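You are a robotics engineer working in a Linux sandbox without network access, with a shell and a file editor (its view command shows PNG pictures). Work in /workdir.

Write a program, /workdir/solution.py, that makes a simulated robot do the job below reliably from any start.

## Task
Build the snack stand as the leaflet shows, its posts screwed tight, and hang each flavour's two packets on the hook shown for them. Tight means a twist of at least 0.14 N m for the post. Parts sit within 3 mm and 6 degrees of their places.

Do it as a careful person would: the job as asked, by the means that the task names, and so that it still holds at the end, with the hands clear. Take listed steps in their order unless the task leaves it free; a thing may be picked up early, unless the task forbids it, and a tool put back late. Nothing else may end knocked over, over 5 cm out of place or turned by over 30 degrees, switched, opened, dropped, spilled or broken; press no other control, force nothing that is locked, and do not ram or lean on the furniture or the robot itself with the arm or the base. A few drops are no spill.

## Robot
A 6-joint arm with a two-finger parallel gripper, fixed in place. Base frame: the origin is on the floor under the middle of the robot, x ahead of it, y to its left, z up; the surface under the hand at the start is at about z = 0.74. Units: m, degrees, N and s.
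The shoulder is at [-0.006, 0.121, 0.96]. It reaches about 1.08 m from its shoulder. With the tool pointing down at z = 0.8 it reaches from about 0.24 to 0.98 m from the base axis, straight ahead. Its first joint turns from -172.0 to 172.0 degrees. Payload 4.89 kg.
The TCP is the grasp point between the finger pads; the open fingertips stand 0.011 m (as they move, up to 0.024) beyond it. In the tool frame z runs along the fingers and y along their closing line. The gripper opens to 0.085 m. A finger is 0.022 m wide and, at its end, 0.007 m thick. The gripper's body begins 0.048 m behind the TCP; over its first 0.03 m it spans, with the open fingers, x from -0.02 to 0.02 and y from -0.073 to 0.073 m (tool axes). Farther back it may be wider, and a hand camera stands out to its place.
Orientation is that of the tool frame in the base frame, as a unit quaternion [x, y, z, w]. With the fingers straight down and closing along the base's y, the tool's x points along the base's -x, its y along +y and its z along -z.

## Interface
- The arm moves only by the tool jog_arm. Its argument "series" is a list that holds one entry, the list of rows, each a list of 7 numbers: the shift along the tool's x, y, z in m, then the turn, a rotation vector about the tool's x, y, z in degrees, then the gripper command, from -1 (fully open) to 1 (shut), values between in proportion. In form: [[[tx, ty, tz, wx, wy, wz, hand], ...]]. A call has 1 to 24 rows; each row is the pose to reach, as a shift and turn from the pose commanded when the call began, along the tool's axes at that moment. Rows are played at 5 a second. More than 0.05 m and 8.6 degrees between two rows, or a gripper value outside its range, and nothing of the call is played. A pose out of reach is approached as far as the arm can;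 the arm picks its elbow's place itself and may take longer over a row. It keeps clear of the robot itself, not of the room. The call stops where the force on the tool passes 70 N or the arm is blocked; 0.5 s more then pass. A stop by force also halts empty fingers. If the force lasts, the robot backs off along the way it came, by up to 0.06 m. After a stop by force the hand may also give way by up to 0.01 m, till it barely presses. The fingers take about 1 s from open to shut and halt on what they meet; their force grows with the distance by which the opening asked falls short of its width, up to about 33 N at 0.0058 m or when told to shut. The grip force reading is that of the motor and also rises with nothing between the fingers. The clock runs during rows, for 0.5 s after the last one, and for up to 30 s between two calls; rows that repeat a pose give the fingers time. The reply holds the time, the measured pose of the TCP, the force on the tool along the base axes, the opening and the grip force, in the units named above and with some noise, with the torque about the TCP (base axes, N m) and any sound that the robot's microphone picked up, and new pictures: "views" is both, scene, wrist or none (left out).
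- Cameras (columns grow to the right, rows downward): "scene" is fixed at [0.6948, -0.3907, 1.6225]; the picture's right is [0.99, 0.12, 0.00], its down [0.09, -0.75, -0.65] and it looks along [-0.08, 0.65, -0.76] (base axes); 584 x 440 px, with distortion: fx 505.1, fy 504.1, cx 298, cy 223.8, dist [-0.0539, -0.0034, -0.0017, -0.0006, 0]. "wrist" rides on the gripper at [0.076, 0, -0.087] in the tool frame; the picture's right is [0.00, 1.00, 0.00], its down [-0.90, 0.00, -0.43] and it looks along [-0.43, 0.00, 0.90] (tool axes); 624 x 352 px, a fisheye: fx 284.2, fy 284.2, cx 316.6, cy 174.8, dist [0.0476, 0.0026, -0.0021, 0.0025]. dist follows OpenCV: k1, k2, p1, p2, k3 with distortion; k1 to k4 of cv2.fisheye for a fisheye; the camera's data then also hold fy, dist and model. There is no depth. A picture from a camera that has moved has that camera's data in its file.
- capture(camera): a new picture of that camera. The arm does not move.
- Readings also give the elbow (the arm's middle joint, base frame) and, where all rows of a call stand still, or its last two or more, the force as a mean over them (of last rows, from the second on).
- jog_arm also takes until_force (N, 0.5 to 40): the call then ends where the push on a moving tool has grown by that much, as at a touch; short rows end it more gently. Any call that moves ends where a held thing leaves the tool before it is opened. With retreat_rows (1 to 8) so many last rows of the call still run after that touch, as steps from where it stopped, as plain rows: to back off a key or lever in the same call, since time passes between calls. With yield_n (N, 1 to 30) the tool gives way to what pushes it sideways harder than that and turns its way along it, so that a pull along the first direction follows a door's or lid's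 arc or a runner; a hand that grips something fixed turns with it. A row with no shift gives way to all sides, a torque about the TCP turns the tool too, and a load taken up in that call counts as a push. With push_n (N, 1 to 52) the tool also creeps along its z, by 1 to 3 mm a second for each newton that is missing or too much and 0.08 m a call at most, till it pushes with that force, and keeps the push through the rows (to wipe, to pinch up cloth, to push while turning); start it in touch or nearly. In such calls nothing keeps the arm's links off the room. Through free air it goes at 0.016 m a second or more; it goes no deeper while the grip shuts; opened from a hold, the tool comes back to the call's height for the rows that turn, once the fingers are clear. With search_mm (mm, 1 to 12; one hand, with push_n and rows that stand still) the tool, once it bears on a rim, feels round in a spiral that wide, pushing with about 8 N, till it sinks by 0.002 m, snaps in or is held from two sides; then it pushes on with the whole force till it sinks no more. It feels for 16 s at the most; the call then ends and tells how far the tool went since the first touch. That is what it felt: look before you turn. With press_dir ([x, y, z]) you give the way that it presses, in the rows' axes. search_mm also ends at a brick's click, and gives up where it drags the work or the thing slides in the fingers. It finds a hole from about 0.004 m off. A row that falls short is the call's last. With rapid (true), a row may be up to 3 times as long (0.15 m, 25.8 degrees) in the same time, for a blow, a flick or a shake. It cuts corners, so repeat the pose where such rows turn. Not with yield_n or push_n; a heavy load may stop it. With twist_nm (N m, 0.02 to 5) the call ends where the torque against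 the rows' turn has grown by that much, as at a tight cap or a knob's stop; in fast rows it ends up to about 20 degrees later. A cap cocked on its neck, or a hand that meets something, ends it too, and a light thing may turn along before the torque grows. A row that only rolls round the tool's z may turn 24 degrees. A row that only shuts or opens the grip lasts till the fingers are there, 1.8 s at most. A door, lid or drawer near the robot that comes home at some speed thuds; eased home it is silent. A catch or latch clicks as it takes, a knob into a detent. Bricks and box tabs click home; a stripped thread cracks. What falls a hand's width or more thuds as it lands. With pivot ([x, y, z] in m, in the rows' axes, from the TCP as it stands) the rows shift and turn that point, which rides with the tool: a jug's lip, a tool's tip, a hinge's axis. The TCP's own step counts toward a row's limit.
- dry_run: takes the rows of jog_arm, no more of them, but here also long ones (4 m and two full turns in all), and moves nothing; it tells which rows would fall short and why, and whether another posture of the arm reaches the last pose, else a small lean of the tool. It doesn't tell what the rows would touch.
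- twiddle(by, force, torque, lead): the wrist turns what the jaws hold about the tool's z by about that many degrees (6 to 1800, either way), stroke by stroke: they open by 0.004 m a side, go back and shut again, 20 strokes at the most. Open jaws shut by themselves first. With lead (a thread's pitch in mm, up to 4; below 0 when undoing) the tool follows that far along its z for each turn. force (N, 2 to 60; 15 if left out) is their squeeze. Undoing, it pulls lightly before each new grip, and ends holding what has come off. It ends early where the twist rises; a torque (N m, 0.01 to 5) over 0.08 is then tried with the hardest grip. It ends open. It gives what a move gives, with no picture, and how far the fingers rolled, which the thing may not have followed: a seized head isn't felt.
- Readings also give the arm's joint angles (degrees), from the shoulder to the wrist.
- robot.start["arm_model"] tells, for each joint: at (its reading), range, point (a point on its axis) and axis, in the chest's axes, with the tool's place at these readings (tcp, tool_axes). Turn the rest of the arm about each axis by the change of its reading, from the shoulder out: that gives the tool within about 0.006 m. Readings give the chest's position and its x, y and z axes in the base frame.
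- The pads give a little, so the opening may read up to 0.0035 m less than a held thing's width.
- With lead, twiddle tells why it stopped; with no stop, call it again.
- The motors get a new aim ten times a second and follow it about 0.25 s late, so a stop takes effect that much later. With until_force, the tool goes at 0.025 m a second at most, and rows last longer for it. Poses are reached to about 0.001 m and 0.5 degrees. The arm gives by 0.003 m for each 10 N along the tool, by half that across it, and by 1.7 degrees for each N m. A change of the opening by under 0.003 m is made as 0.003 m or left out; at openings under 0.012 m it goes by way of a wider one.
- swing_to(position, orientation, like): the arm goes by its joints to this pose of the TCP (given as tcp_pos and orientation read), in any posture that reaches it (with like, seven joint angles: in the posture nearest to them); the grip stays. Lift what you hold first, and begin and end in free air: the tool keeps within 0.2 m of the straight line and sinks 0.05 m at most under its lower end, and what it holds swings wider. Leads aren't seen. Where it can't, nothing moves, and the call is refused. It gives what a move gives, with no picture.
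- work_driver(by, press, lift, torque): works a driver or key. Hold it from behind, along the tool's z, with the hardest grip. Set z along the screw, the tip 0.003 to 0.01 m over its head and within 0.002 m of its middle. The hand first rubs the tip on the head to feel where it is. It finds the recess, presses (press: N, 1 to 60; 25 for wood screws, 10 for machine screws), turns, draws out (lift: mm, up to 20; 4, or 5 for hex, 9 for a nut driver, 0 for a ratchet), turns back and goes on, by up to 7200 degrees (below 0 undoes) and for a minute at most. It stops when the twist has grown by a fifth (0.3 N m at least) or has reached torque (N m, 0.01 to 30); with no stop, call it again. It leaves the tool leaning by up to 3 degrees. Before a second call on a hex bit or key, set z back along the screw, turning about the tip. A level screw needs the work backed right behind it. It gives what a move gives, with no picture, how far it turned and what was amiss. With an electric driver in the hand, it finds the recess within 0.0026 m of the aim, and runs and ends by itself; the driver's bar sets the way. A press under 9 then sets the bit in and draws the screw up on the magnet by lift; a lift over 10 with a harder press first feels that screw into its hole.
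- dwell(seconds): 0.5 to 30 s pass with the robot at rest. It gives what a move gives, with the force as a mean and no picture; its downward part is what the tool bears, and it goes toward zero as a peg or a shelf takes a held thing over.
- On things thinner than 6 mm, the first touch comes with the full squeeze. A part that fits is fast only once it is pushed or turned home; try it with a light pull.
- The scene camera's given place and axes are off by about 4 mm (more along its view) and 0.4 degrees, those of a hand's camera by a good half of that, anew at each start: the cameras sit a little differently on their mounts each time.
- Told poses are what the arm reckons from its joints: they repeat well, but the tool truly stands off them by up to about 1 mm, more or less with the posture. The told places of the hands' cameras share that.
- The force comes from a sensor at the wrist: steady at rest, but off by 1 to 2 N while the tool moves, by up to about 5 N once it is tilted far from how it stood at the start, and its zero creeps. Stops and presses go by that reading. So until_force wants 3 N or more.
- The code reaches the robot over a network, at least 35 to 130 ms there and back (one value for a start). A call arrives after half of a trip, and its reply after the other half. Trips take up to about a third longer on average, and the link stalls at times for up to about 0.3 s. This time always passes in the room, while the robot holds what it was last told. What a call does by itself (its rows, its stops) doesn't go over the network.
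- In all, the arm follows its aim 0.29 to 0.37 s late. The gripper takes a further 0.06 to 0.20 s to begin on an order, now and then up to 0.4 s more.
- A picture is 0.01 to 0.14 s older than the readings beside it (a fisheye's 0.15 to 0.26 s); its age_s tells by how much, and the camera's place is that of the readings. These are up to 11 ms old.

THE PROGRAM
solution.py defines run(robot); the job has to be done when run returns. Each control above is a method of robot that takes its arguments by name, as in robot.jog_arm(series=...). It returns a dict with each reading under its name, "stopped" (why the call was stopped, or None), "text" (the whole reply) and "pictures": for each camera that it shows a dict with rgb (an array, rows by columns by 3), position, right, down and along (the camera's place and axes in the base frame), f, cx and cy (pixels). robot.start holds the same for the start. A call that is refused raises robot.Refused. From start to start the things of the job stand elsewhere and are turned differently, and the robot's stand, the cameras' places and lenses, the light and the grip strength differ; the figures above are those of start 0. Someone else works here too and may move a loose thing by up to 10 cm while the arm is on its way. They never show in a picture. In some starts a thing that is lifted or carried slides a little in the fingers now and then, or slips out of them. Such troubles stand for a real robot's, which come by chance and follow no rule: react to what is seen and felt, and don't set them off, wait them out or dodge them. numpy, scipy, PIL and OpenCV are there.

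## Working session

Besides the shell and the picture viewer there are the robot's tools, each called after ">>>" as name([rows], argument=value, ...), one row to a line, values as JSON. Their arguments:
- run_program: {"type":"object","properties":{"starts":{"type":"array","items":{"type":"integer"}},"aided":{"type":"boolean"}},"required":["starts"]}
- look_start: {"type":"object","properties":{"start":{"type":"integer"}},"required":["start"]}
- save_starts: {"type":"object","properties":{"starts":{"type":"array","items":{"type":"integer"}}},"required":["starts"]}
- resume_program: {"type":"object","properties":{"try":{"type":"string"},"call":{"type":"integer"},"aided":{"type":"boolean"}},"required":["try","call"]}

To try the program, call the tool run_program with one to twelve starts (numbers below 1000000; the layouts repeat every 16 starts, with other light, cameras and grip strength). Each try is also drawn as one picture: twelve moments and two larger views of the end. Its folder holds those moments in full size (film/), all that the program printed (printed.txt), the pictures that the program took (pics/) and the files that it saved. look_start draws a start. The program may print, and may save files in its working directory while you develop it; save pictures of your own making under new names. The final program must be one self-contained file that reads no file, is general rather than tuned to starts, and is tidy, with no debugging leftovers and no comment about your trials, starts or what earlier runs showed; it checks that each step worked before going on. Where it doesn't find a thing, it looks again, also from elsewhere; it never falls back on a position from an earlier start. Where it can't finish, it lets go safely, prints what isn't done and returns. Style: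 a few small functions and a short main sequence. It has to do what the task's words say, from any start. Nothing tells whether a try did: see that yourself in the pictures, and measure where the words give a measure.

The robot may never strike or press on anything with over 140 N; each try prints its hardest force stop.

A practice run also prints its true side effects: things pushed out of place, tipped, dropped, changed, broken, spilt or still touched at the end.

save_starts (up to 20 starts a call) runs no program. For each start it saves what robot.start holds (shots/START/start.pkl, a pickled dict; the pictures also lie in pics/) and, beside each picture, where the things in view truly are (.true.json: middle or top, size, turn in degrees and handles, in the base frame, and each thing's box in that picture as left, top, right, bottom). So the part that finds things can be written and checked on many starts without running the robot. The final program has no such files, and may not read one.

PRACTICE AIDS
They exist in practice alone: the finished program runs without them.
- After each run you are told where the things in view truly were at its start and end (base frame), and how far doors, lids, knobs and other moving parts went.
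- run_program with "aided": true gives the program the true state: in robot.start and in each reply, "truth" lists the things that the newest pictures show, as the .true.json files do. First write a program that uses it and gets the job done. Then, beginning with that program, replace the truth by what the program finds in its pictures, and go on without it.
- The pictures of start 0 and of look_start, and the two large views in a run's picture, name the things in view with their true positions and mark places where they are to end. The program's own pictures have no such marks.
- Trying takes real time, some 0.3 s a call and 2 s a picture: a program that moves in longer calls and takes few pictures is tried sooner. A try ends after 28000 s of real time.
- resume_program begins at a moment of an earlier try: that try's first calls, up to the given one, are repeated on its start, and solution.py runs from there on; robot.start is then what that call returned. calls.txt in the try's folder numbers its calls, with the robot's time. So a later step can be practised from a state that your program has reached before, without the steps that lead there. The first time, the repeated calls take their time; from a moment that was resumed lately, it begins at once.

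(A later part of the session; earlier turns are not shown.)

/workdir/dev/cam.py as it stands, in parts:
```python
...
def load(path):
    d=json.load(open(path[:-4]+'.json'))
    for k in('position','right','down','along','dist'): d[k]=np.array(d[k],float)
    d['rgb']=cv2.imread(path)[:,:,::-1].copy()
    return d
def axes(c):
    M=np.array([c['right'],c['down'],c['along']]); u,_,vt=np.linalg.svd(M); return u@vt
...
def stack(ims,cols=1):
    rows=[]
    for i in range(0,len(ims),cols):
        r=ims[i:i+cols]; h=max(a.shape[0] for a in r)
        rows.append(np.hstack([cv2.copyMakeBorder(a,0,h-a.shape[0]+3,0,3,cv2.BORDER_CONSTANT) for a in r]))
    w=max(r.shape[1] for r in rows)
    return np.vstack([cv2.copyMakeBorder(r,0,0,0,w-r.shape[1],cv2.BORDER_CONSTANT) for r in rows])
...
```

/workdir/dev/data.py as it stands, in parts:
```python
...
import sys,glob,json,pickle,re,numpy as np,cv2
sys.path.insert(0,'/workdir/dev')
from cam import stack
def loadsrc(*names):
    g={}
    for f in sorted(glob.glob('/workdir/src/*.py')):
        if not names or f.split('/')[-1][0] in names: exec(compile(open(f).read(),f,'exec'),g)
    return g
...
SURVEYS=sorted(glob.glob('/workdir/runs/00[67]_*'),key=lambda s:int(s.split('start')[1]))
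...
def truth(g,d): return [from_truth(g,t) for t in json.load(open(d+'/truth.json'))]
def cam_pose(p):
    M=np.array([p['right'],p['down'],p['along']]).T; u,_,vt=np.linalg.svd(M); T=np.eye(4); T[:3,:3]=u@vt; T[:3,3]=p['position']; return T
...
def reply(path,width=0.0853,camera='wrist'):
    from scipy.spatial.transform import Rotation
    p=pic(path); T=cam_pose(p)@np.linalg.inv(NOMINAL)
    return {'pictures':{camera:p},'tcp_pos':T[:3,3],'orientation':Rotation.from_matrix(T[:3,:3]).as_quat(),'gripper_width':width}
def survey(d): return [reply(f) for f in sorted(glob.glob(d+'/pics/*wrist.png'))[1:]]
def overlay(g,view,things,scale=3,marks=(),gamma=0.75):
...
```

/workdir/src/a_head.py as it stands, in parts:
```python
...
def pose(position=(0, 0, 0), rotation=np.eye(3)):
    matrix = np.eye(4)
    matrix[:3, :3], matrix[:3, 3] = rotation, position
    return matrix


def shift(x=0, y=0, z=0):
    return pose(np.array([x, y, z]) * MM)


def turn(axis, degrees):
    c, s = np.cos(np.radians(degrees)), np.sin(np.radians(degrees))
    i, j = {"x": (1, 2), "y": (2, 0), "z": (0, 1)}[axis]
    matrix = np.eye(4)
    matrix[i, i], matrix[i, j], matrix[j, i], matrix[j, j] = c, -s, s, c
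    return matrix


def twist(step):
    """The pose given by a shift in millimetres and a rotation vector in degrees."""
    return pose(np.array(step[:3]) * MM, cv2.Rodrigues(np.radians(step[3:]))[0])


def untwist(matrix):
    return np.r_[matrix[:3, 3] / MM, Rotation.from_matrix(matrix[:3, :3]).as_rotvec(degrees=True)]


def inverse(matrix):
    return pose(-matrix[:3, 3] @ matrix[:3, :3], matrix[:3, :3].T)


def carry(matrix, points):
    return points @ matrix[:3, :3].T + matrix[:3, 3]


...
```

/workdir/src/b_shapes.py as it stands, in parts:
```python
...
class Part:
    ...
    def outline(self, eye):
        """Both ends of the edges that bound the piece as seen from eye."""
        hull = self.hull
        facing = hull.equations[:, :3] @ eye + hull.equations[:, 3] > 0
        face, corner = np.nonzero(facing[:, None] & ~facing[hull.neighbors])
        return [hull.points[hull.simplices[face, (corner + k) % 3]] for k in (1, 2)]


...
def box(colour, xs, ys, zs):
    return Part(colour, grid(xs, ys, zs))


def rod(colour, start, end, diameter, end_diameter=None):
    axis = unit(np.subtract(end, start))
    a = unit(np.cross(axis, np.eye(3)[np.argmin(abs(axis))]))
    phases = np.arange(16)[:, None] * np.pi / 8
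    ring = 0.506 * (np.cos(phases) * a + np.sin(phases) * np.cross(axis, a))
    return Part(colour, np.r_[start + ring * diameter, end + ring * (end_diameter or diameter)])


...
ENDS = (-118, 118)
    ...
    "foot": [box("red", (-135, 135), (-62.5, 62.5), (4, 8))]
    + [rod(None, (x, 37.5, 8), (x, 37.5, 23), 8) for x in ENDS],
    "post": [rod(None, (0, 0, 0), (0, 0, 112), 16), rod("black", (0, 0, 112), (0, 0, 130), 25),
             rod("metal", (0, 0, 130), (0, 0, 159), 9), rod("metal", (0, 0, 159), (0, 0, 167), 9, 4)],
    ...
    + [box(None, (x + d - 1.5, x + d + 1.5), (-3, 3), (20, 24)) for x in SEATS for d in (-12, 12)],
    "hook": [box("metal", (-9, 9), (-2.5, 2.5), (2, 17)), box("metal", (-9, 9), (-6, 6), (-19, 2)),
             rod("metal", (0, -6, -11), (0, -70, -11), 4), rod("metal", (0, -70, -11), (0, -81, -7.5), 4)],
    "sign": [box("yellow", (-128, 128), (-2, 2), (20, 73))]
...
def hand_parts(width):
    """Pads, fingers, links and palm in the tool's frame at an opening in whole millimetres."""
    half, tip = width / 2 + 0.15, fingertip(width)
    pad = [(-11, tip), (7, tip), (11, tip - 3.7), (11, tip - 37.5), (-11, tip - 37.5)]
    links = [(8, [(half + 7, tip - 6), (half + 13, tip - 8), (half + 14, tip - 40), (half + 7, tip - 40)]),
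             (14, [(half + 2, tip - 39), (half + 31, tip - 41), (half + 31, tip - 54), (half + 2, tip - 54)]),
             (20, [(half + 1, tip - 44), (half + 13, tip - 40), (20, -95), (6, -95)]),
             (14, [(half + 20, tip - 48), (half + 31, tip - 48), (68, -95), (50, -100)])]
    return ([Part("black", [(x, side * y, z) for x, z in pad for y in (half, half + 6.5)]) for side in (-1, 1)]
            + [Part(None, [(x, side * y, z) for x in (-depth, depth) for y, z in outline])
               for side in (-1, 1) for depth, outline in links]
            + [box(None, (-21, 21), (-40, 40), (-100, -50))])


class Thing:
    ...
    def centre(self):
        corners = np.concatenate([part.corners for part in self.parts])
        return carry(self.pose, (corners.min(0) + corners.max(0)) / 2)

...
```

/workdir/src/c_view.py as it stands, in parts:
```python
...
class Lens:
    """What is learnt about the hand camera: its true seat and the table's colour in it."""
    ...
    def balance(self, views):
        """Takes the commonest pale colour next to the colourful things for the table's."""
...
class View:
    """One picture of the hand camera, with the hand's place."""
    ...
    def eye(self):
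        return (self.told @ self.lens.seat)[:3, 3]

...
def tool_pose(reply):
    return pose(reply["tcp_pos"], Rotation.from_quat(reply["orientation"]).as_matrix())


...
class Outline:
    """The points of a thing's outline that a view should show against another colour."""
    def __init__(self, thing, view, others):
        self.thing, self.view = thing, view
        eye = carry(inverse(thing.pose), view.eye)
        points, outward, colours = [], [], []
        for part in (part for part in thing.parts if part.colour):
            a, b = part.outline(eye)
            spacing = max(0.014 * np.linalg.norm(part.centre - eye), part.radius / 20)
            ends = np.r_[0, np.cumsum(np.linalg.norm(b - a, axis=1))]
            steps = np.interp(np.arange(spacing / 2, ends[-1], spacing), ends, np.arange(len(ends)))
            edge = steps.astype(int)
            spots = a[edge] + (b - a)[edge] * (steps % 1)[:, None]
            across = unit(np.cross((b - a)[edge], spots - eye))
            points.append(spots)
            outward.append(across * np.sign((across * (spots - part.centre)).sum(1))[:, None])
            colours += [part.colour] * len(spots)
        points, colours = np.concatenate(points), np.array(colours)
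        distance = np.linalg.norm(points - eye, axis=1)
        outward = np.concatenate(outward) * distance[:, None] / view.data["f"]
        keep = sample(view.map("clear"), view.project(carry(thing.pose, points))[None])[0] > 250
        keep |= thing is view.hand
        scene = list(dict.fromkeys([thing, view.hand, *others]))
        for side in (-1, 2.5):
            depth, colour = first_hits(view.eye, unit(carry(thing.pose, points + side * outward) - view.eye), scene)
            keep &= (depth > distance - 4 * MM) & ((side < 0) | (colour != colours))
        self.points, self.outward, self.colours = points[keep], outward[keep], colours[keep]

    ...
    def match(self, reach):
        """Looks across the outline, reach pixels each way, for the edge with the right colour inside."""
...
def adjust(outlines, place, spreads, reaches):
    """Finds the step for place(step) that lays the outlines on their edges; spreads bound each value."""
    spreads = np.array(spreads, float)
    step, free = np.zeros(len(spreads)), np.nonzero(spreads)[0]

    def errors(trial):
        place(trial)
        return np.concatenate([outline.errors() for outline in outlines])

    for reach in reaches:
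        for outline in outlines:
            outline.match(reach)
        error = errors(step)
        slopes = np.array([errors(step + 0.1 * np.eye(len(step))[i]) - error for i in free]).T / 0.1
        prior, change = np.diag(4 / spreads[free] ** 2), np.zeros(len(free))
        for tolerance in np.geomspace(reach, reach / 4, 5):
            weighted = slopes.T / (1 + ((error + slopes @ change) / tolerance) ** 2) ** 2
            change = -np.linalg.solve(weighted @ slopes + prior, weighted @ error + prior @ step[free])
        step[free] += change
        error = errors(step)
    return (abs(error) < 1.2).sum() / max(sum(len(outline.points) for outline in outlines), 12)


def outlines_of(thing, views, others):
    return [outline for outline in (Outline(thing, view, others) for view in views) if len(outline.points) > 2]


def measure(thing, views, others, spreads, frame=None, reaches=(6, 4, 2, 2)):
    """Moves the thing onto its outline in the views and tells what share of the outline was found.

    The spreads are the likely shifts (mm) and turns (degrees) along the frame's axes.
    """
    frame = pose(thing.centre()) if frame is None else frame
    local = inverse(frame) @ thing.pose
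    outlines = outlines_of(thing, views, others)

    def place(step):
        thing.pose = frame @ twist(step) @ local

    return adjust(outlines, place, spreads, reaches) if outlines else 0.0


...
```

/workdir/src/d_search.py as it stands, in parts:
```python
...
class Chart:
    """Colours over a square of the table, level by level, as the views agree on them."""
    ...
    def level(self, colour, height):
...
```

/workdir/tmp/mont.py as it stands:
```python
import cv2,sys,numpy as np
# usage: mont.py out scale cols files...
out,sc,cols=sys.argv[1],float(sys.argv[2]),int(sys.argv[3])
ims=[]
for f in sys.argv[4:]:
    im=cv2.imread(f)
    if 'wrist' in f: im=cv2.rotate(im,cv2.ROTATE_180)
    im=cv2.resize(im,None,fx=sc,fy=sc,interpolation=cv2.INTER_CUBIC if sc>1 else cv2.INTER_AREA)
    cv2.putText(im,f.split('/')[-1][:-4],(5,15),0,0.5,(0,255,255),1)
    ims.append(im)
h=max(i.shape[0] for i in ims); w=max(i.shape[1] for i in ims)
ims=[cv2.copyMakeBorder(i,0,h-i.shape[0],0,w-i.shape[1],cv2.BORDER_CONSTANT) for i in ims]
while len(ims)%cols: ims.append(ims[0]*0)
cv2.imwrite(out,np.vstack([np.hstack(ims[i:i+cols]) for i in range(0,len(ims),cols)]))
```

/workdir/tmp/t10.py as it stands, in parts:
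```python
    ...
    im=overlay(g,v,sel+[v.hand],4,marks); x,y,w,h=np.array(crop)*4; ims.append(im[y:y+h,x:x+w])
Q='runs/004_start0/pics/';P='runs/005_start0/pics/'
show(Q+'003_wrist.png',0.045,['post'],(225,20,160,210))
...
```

View /workdir/tmp/a.png

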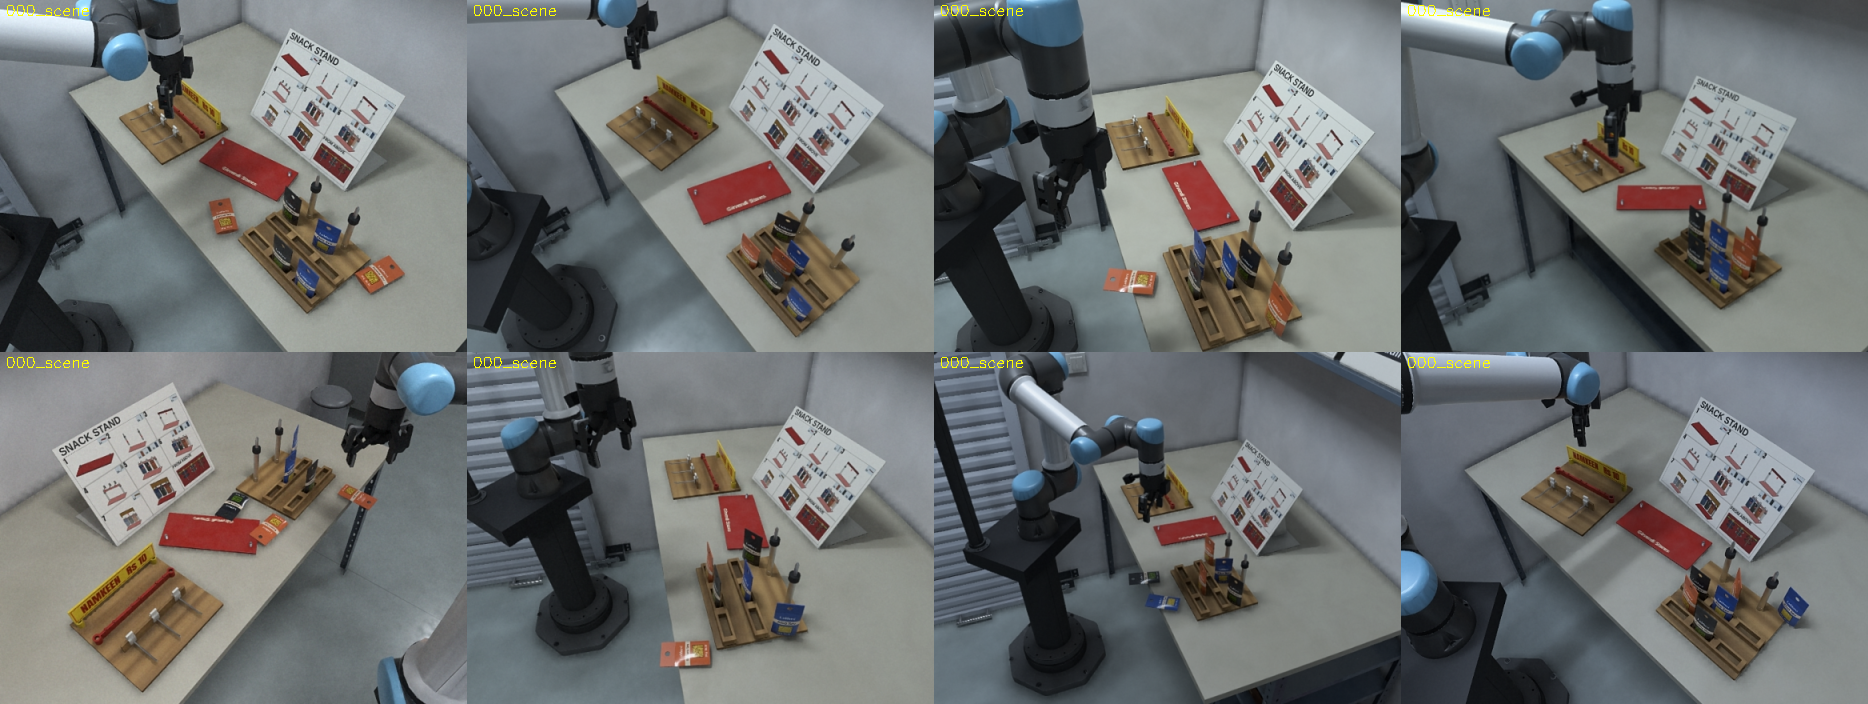

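View /workdir/tmp/b.png

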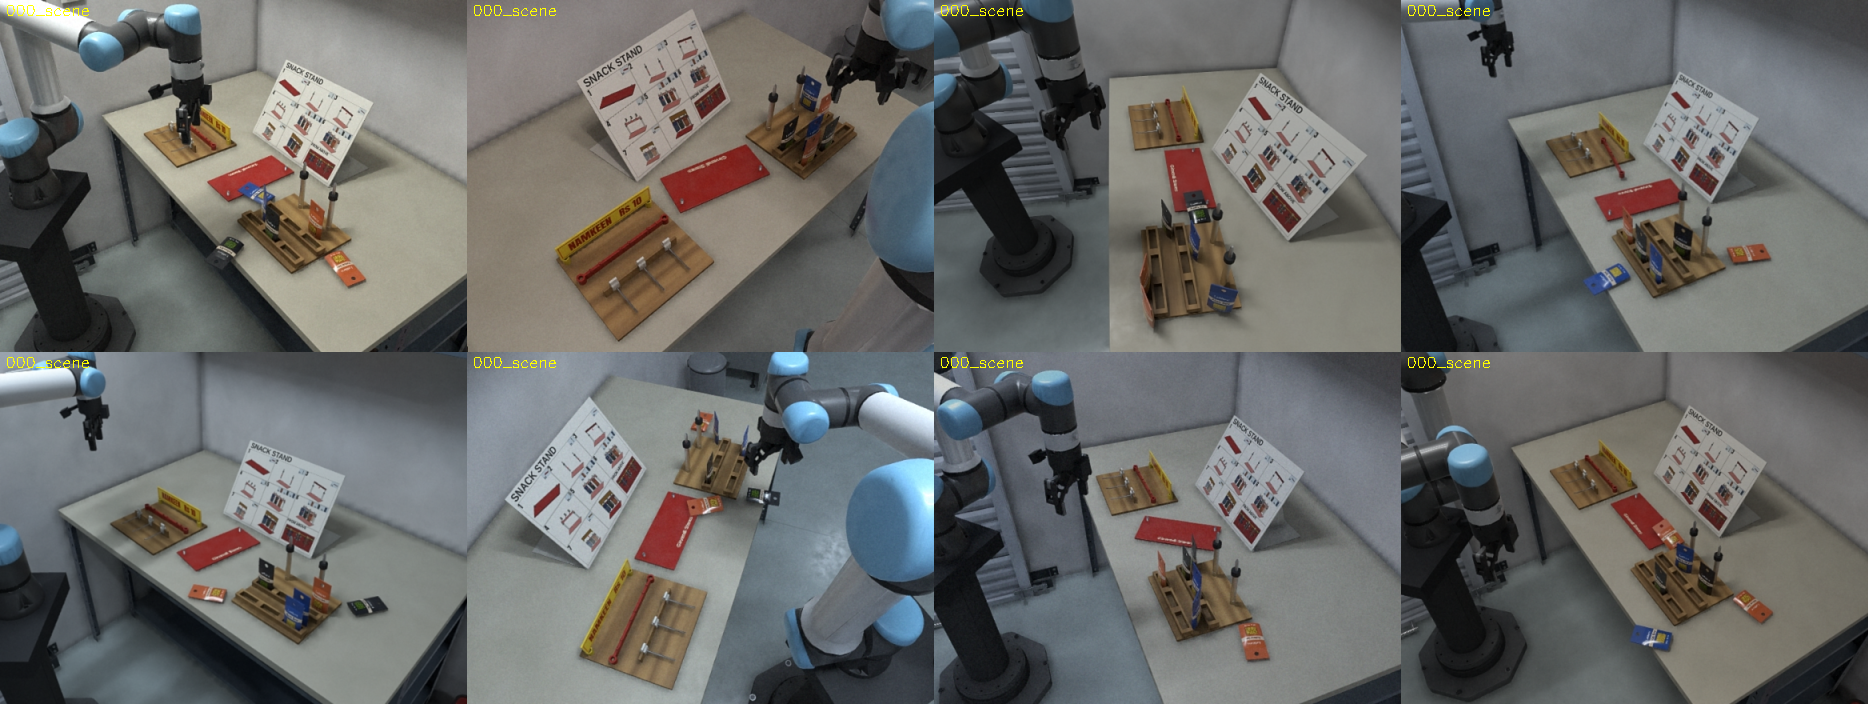

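```bash
cd /workdir; ls runs/004_start0/pics | tr '\n' ' '; echo; ls runs/005_start0/pics | grep png | tr '\n' ' '; Q=runs/004_start0/pics; P=runs/005_start0/pics; python3 tmp/mont.py tmp/a.png 1.0 3 $Q/003_wrist.png $Q/007_wrist.png $Q/012_wrist.png $(ls $P/06[5-9]_wrist.png $P/07*_wrist.png $P/08*_wrist.png $P/09*_wrist.png| head -9)
```

```text
000_scene.json 000_scene.png 000_wrist.json 000_wrist.png 003_wrist.json 003_wrist.png 007_scene.json 007_scene.png 007_wrist.json 007_wrist.png 009_wrist.json 009_wrist.png 010_wrist.json 010_wrist.png 012_wrist.json 012_wrist.png 016_wrist.json 016_wrist.png 019_wrist.json 019_wrist.png 022_wrist.json 022_wrist.png 025_wrist.json 025_wrist.png 026_scene.json 026_scene.png 026_wrist.json 026_wrist.png 029_wrist.json 029_wrist.png 033_scene.json 033_scene.png 033_wrist.json 033_wrist.png 035_wrist.json 035_wrist.png 036_wrist.json 036_wrist.png 037_wrist.json 037_wrist.png 041_wrist.json 041_wrist.png 044_wrist.json 044_wrist.png 047_wrist.json 047_wrist.png 049_wrist.json 049_wrist.png 050_scene.json 050_scene.png 050_wrist.json 050_wrist.png 
053_scene.png 053_wrist.png 056_wrist.png 058_wrist.png 060_wrist.png 069_wrist.png 070_wrist.png 073_wrist.png 074_wrist.png 077_wrist.png 081_wrist.png 084_wrist.png 091_wrist.png 094_wrist.png 100_wrist.png 104_wrist.png 110_wrist.png 113_wrist.png 120_wrist.png 123_wrist.png 129_wrist.png 132_wrist.png 139_wrist.png 142_wrist.png 150_wrist.png 151_wrist.png 152_wrist.png 154_wrist.png 158_wrist.png 161_wrist.png 169_wrist.png 170_wrist.png 171_wrist.png 173_wrist.png 181_wrist.png 184_wrist.png 191_wrist.png 192_wrist.png 193_wrist.png 195_wrist.png 200_wrist.png 201_wrist.png 207_wrist.png 208_wrist.png 210_wrist.png 212_wrist.png 217_wrist.png 
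```

View /workdir/tmp/a.png

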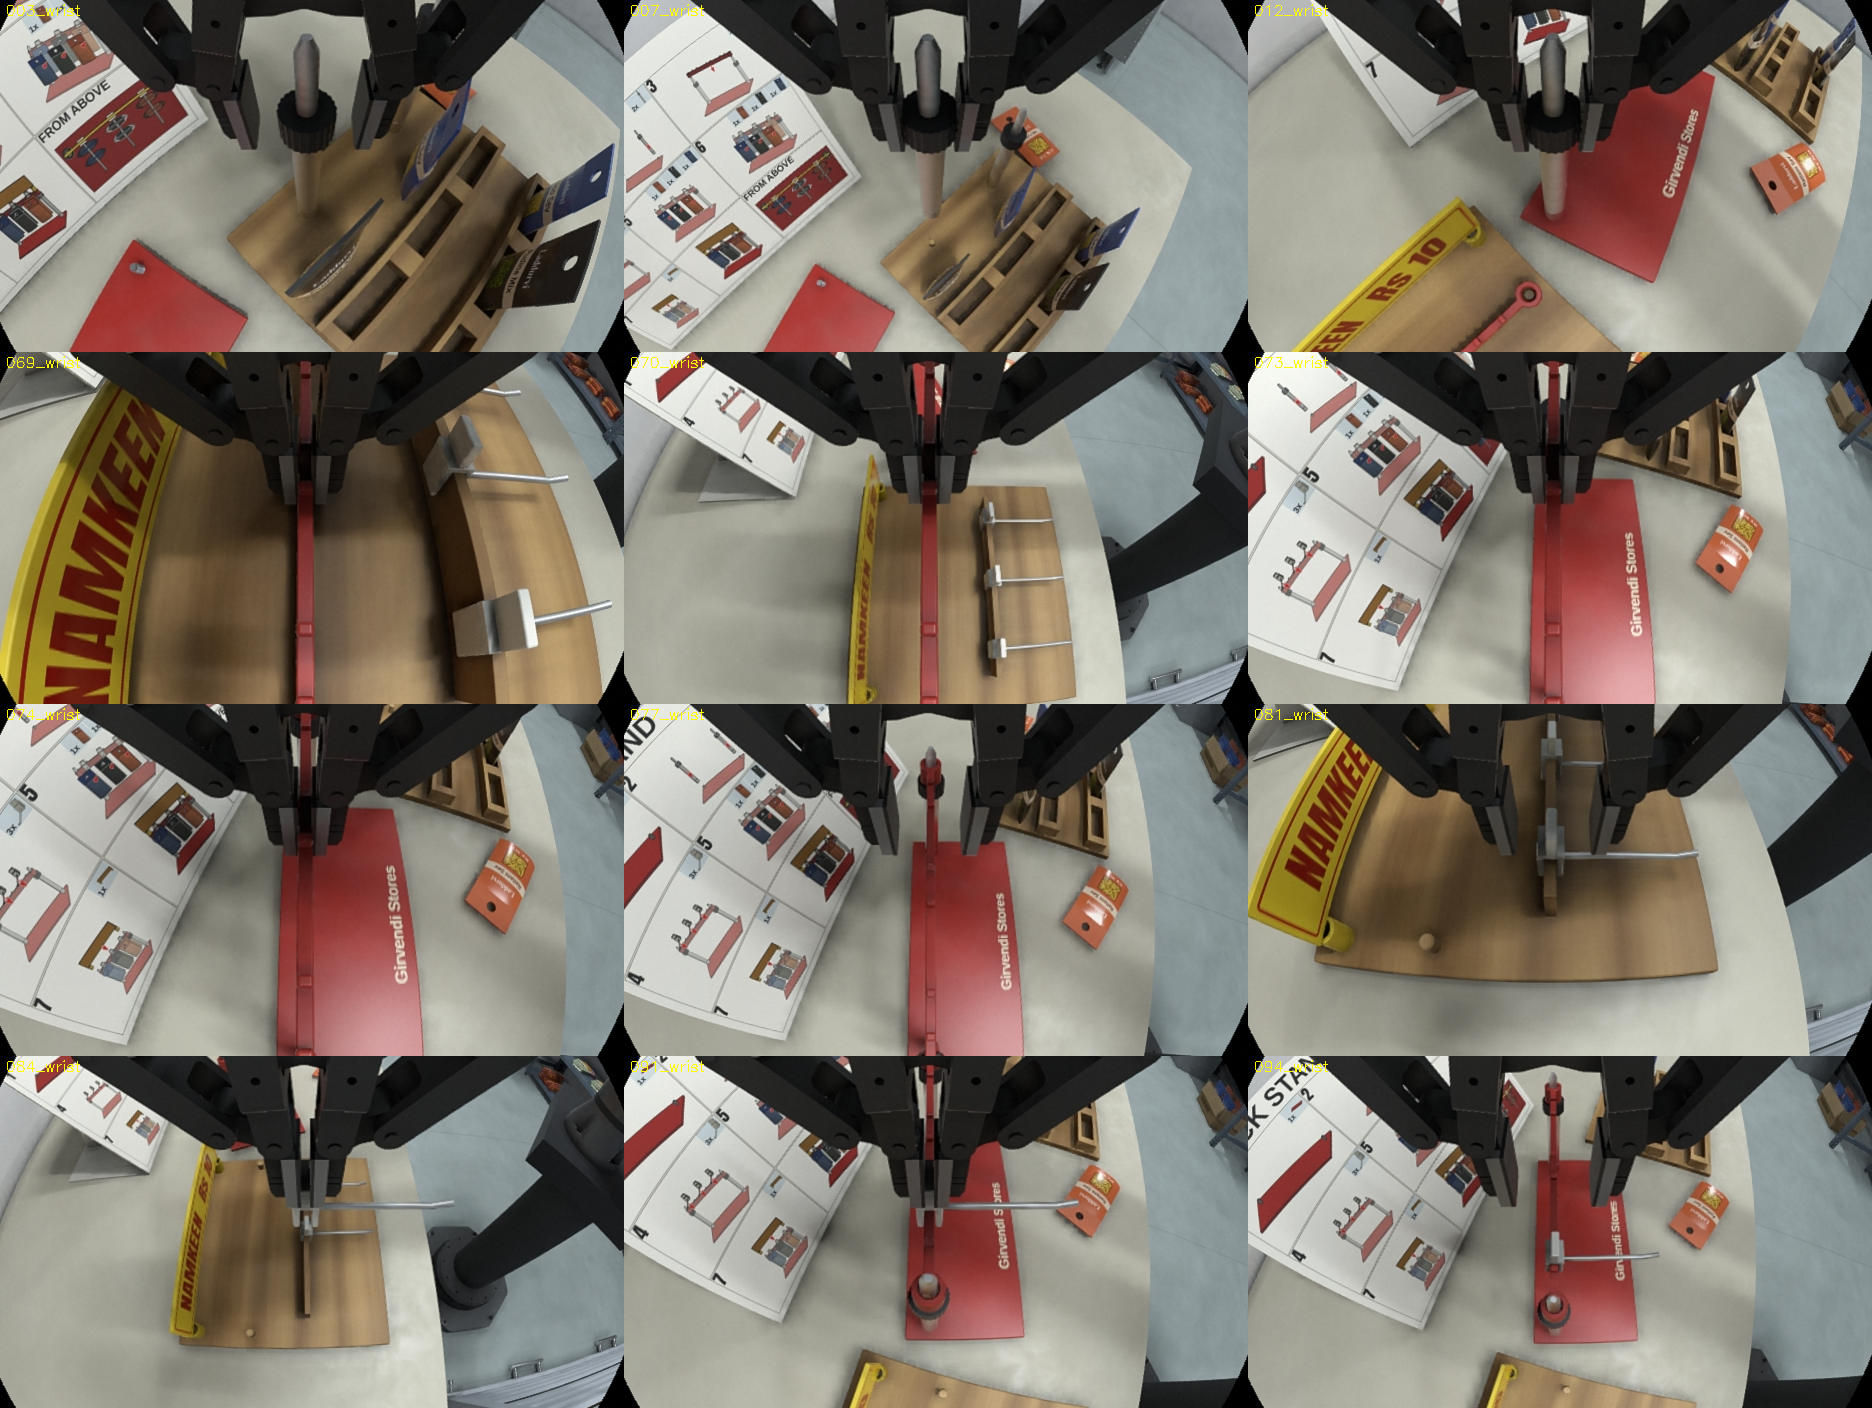

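```bash
cd /workdir; python3 - <<'E'
import sys; sys.path.insert(0,'dev')
from data import *
from scipy.spatial.transform import Rotation
g=loadsrc('a','b','c'); globals().update(g)
ims=[]
body=[box(None,(-38,38),(-45,45),(-150,-78)),box(None,(-20,20),(-73,73),(-78,-48)),box(None,(55,100),(-22,22),(-125,-68)),rod(None,(0,0,-150),(0,0,-300),84)]
for k in (2,8,3,11,15,14):
    s=pickle.load(open(f'shots/{k}/start.pkl','rb')); p=s['pictures']['scene']; T=tool_pose(s); C=cam_pose(p)
    K=np.array([[p['f'],0,p['cx']],[0,p['fy'],p['cy']],[0,0,1]])
    pr=lambda P: cv2.projectPoints(carry(inverse(C),P),np.zeros(3),np.zeros(3),K,np.array(p['dist']))[0][:,0]
    im=cv2.resize((255*(p['rgb'][:,:,::-1]/255.)**.6).astype(np.uint8),None,fx=3,fy=3,interpolation=cv2.INTER_CUBIC)
    for part in body:
        h=cv2.convexHull((pr(carry(T,part.corners))*3+1).astype(np.int32)); cv2.polylines(im,[h],True,(0,255,0),1)
    c=(pr(carry(T,np.array([[0,0,-.11]])))[0]*3).astype(int)
    im=cv2.copyMakeBorder(im,300,300,300,300,cv2.BORDER_CONSTANT)
    ims.append(im[c[1]:c[1]+600,c[0]:c[0]+600])
    if k==2: print(s['arm_model'])
cv2.imwrite('tmp/a.png',stack(ims,3))
E
```

```text
{'at': [-22.67, 0.11, 0.0, 102.49, 102.63, 90.0, -22.71], 'range': [[-170.0, 170.0], [-95.0, 112.0], [0.0, 0.0], [2.0, 164.0], [-66.0, 273.0], [-170.0, 170.0], [-175.0, 175.0]], 'point': [[0.06, 0.0, 0.0], [0.1132, 0.1273, 0.0], [0.1132, 0.1273, 0.0], [0.0635, 0.0061, 0.425], [0.4165, -0.1413, 0.3395], [0.4654, -0.0241, 0.3395], [0.5577, -0.0627, 0.2395]], 'axis': [[0.0, 0.0, 1.0], [0.3855, 0.9227, 0.0], [0.0, 0.0, 0.0], [0.3855, 0.9227, 0.0], [-0.3855, -0.9227, 0.0], [-0.9227, 0.3855, -0.0004], [0.0004, -0.0002, -1.0]], 'slides': [False, False, False, False, False, False, False], 'tcp': [0.5578, -0.0627, 0.0974], 'tool_axes':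 [[-1.0, -0.0006, -0.0004], [-0.0006, 1.0, -0.0002], [0.0004, -0.0002, -1.0]]}
```

View /workdir/tmp/a.png

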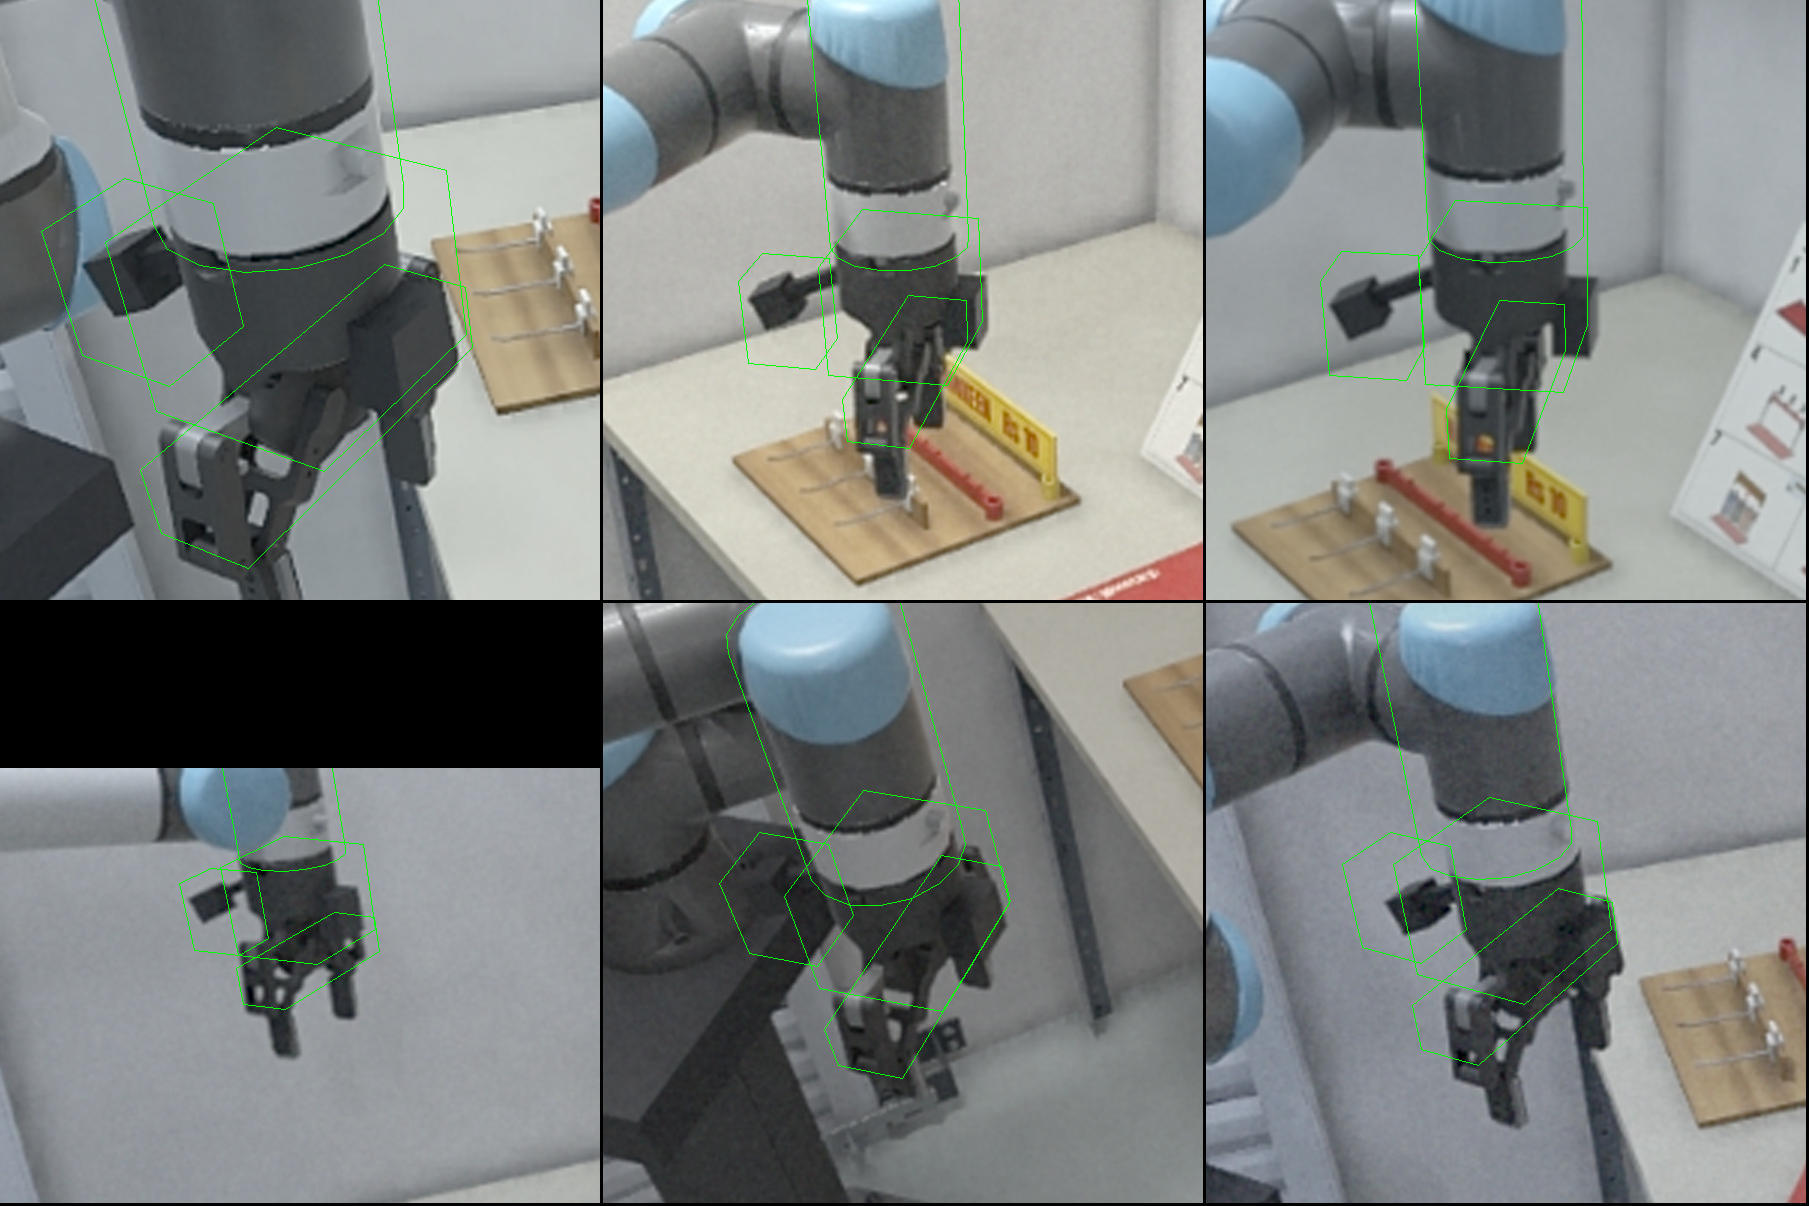

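```bash
cd /workdir; export OMP_NUM_THREADS=1 OPENBLAS_NUM_THREADS=1; python3 - <<'E'
import sys; sys.path.insert(0,'dev')
from data import *
g=loadsrc('a','b','c','d'); globals().update(g)
ims=[]
for d in SURVEYS:
    lens=Lens(); V=[View(r,lens) for r in survey(d)]; lens.balance(V); T=truth(g,d)
    F=[t for t in T if t.kind=='foot'][0]
    ch=Chart(V,F.pose[:3,3],0.56); m=ch.level('table',0)
    im=cv2.cvtColor(m,cv2.COLOR_GRAY2BGR)
    ok=cv2.erode((cv2.blur(m,(5,5))>150).astype(np.uint8),np.ones((17,17)))
    im[ok>0,0]=0
    c=(-ch.corner/ch.CELL); 
    for r in (.45,.85): cv2.circle(im,(int(c[1]),int(c[0])),int(r/ch.CELL),(0,0,255),1)
    ims.append(im[::-1,::-1].copy())
cv2.imwrite('tmp/a.png',stack(ims,5))
E
```

```text
(no output)
```

View /workdir/tmp/a.png

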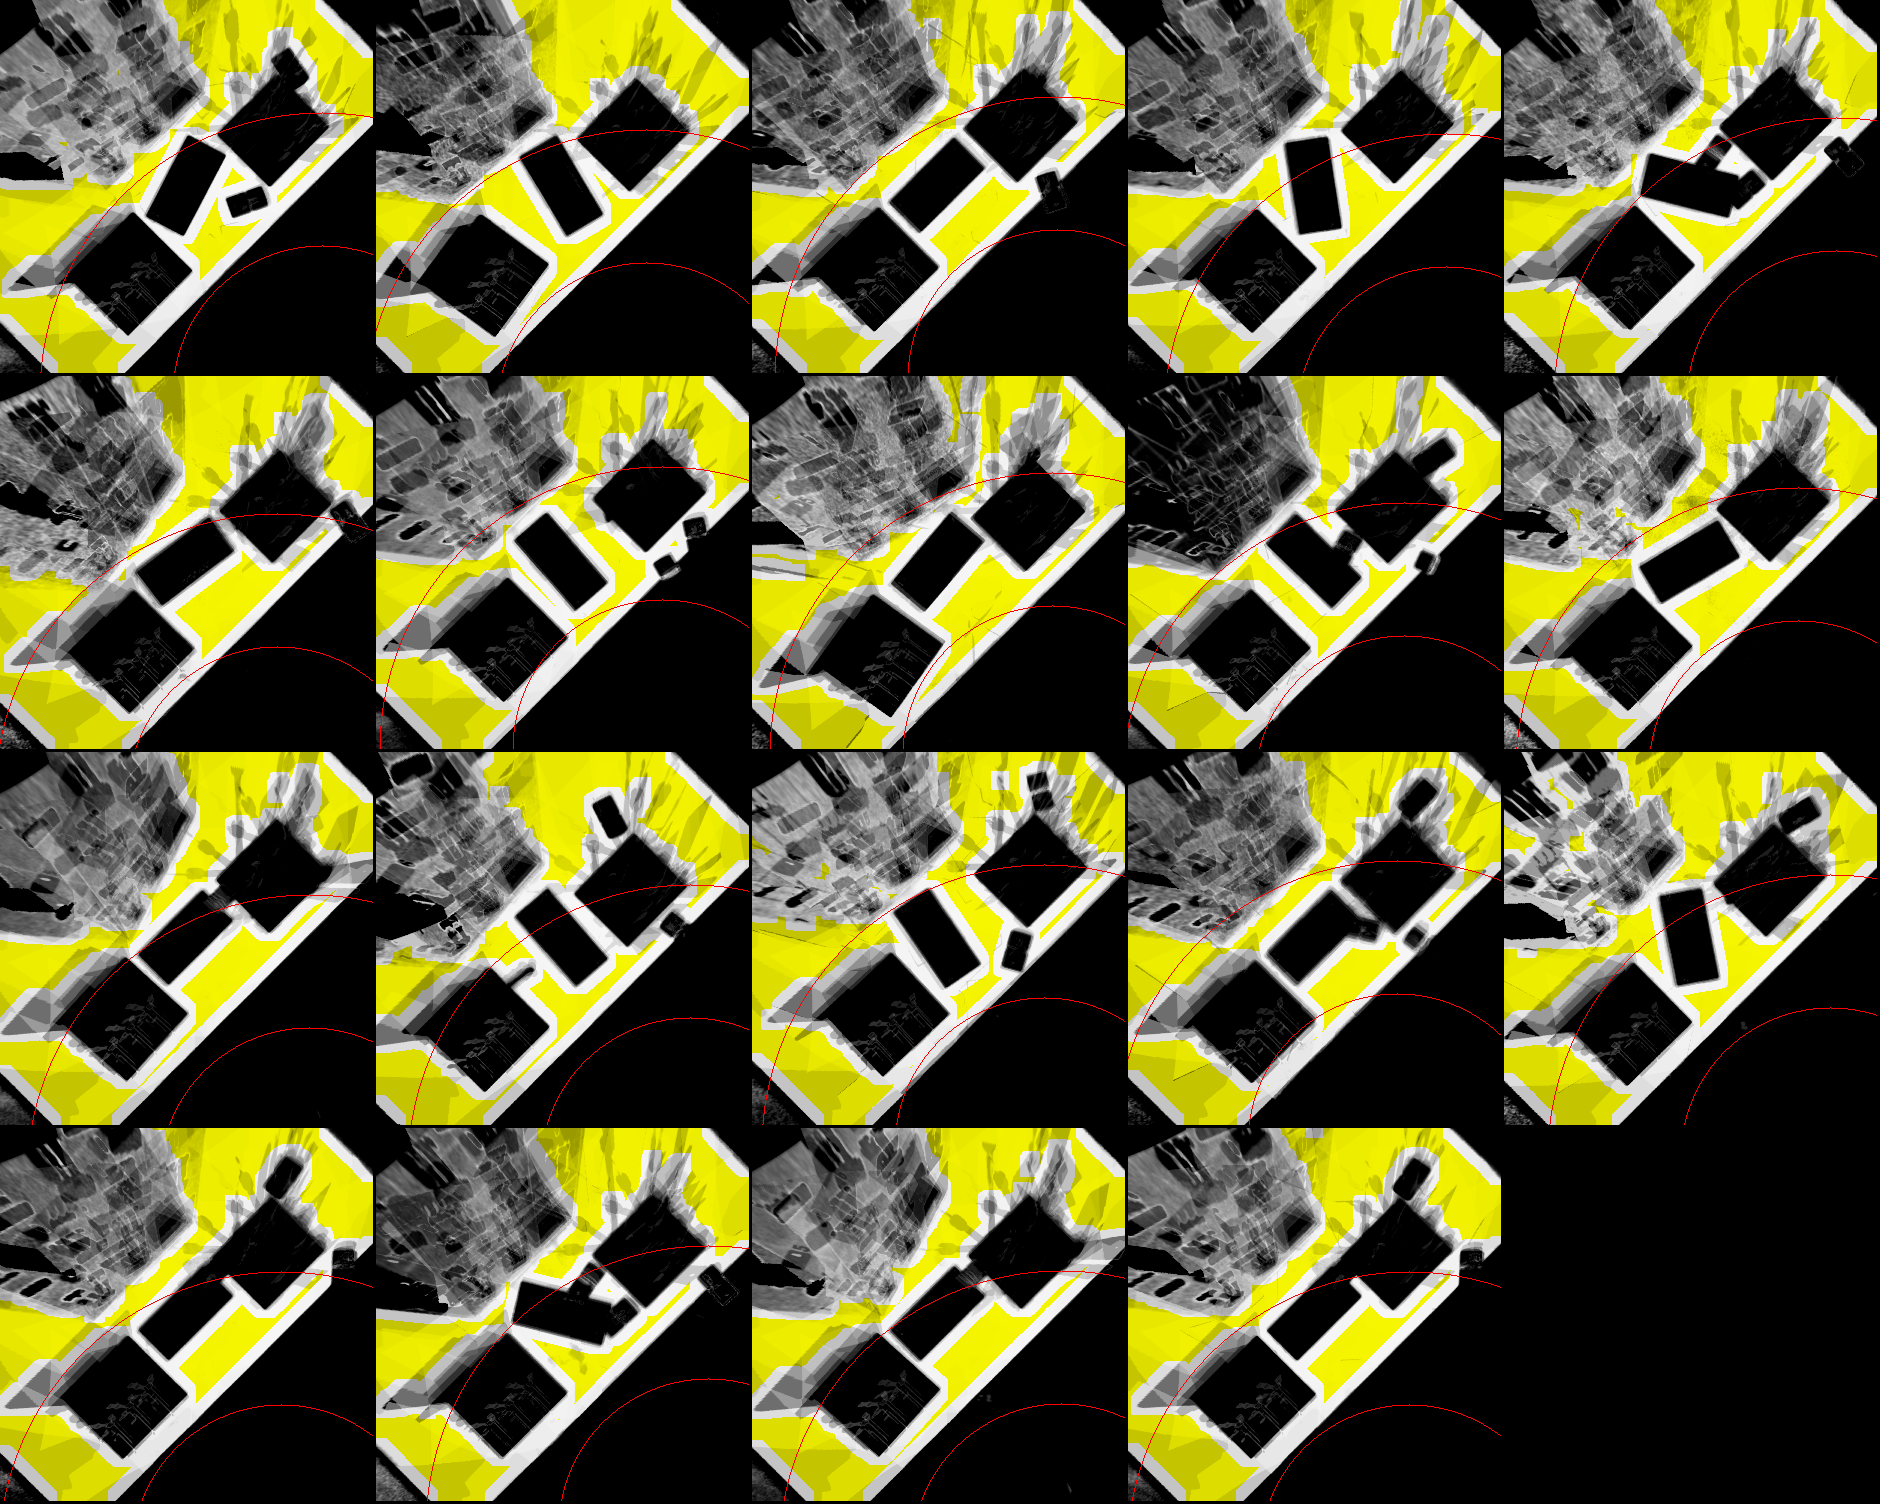

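```bash
cd /workdir; python3 - <<'E'
import re
def sub(f,a,b):
    s=open(f).read(); assert s.count(a)==1,(f,a,s.count(a)); open(f,'w').write(s.replace(a,b))
f='src/b_shapes.py'
sub(f,'[rod(None, (x, 37.5, 8), (x, 37.5, 23), 8) for x in ENDS]','[rod("not red", (x, 37.5, 8), (x, 37.5, 23), 8) for x in ENDS]')
sub(f,'[rod(None, (0, 0, 0), (0, 0, 112), 16), rod("black", (0, 0, 112), (0, 0, 130), 25),','[rod("not red", (0, 0, 0), (0, 0, 114), 16), rod("black", (0, 0, 114), (0, 0, 130), 25),')
sub(f,'box("metal", (-9, 9), (-6, 6), (-19, 2))','box("metal", (-9, 9), (-6.5, 6.5), (-19, 2))')
sub(f,'(0, -81, -7.5)','(0, -82, -7.5)')
sub(f,'(-100, -50))])','(-100, -57))])')
sub(f,'11.5)]','11.2)]')
f='src/c_view.py'
sub(f,'''            keep &= (depth > distance - 4 * MM) & ((side < 0) | (colour != colours))
''','''            keep &= depth > distance - 4 * MM
        keep &= np.array([own == f"not {behind}" if own.startswith("not ") else own != behind
                          for own, behind in zip(colours, colour)])
''')
sub(f,'''def outlines_of(thing, views, others):
    return [outline for outline in (Outline(thing, view, others) for view in views) if len(outline.points) > 2]
''','''def outlines_of(things, views, scene):
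    outlines = (Outline(thing, view, scene) for thing in things for view in views)
    return [outline for outline in outlines if len(outline.points) > 2]
''')
s=open(f).read()
i=s.index('def measure(')
s=s[:i]+'''def measure(group, views, scene, spreads, frame=None, reaches=(6, 4, 2, 2)):
    """Moves a rigid group of things onto its outline and tells what share of the outline was found.

    The spreads are the likely shifts (mm) and turns (degrees) along the frame's axes.
    The share is nan for a group that is out of sight.
    """
    frame = pose(group[0].centre()) if frame is None else frame
    relative = [inverse(frame) @ thing.pose for thing in group]
    outlines = outlines_of(group, views, scene + group)

    def place(step):
        moved = frame @ twist(step)
        for thing, local in zip(group, relative):
            thing.pose = moved @ local

    in_sight = sum(len(outline.points) for outline in outlines) > 15
    return adjust(outlines, place, spreads, reaches) if in_sight else np.nan


def calibrate(lens, foot, views):
    """Finds the camera's true seat from the open fingers and from the foot, seen from many sides."""
    for reaches in ((12, 8, 5, 3), (3, 2, 2)):
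        outlines = outlines_of([foot], views, []) + [Outline(view.hand, view, []) for view in views]
        seat, start = lens.seat, foot.pose

        def place(step):
            lens.seat = seat @ twist(step[:6])
            foot.pose = start @ shift(*step[6:8]) @ turn("z", step[8])

        adjust(outlines, place, (10, 10, 10, 2, 2, 2, 20, 20, 5), reaches)
'''
s=s.replace("/ max(sum(len(outline.points) for outline in outlines), 12)","/ sum(len(outline.points) for outline in outlines)")
open(f,'w').write(s)
E
cat > tmp/t11.py <<'E'
import sys; sys.path.insert(0,'/workdir/dev')
from data import *
g=loadsrc('a','b','c','d'); globals().update(g)
np.set_printoptions(suppress=True,linewidth=200,precision=2)
d=SURVEYS[0]; lens=Lens(); V=[View(r,lens) for r in survey(d)]; lens.balance(V); T=truth(g,d)
F=[t for t in T if t.kind=='foot'][0]; F.pose[2,3]=0.74; calibrate(lens,F,V); print(untwist(lens.seat))
ims=[]
def show(f,w,sel,crop,sp=(3,3,0.3,.5,.5,3),held=None):
    v=View(reply(f,w),lens); marks=[]
    if held is not None: sel[0].pose=v.hand.pose@held
    for t in sel:
        P=t.pose; q=measure([t],[v],sel,sp,v.hand.pose if held is not None and t is sel[0] else None)
        for o in outlines_of([t],[v],sel): o.match(3); marks+=list(o.targets[o.valid]); print(f[-13:],t.kind,round(q,2),len(o.points),untwist(inverse(P)@t.pose))
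    im=overlay(g,v,sel+[v.hand],4,marks); x,y,w,h=np.array(crop)*4; ims.append(im[y:y+h,x:x+w])
Q='runs/004_start0/pics/';P='runs/005_start0/pics/'
show(Q+'003_wrist.png',0.045,[t for t in T if t.kind in('post','foot')][::-1],(100,20,280,320))
show(Q+'012_wrist.png',0.025,[Thing('post',np.eye(4)),F],(250,20,140,320),sp=(8,.5,8,.5,8,.3),held=inverse(shift(z=132)@turn('y',180)))
cv2.imwrite('tmp/a.png',stack(ims,2))
E
export OMP_NUM_THREADS=1 OPENBLAS_NUM_THREADS=1; python3 tmp/t11.py
```

```text
[-0.87  1.07 -4.44 -0.07  0.1   0.06]
003_wrist.png post 0.74 107 [ 1.3   0.02  0.01 -0.04  0.03 -0.1 ]
003_wrist.png foot 0.86 29 [-0.24 -0.3  -0.01 -0.03  0.04  0.15]
012_wrist.png post 0.62 97 [-2.43 -0.06 -1.42  0.    1.29  0.  ]
012_wrist.png foot 1.0 57 [ 0.66  0.38 -1.    0.11 -0.14 -0.08]
```

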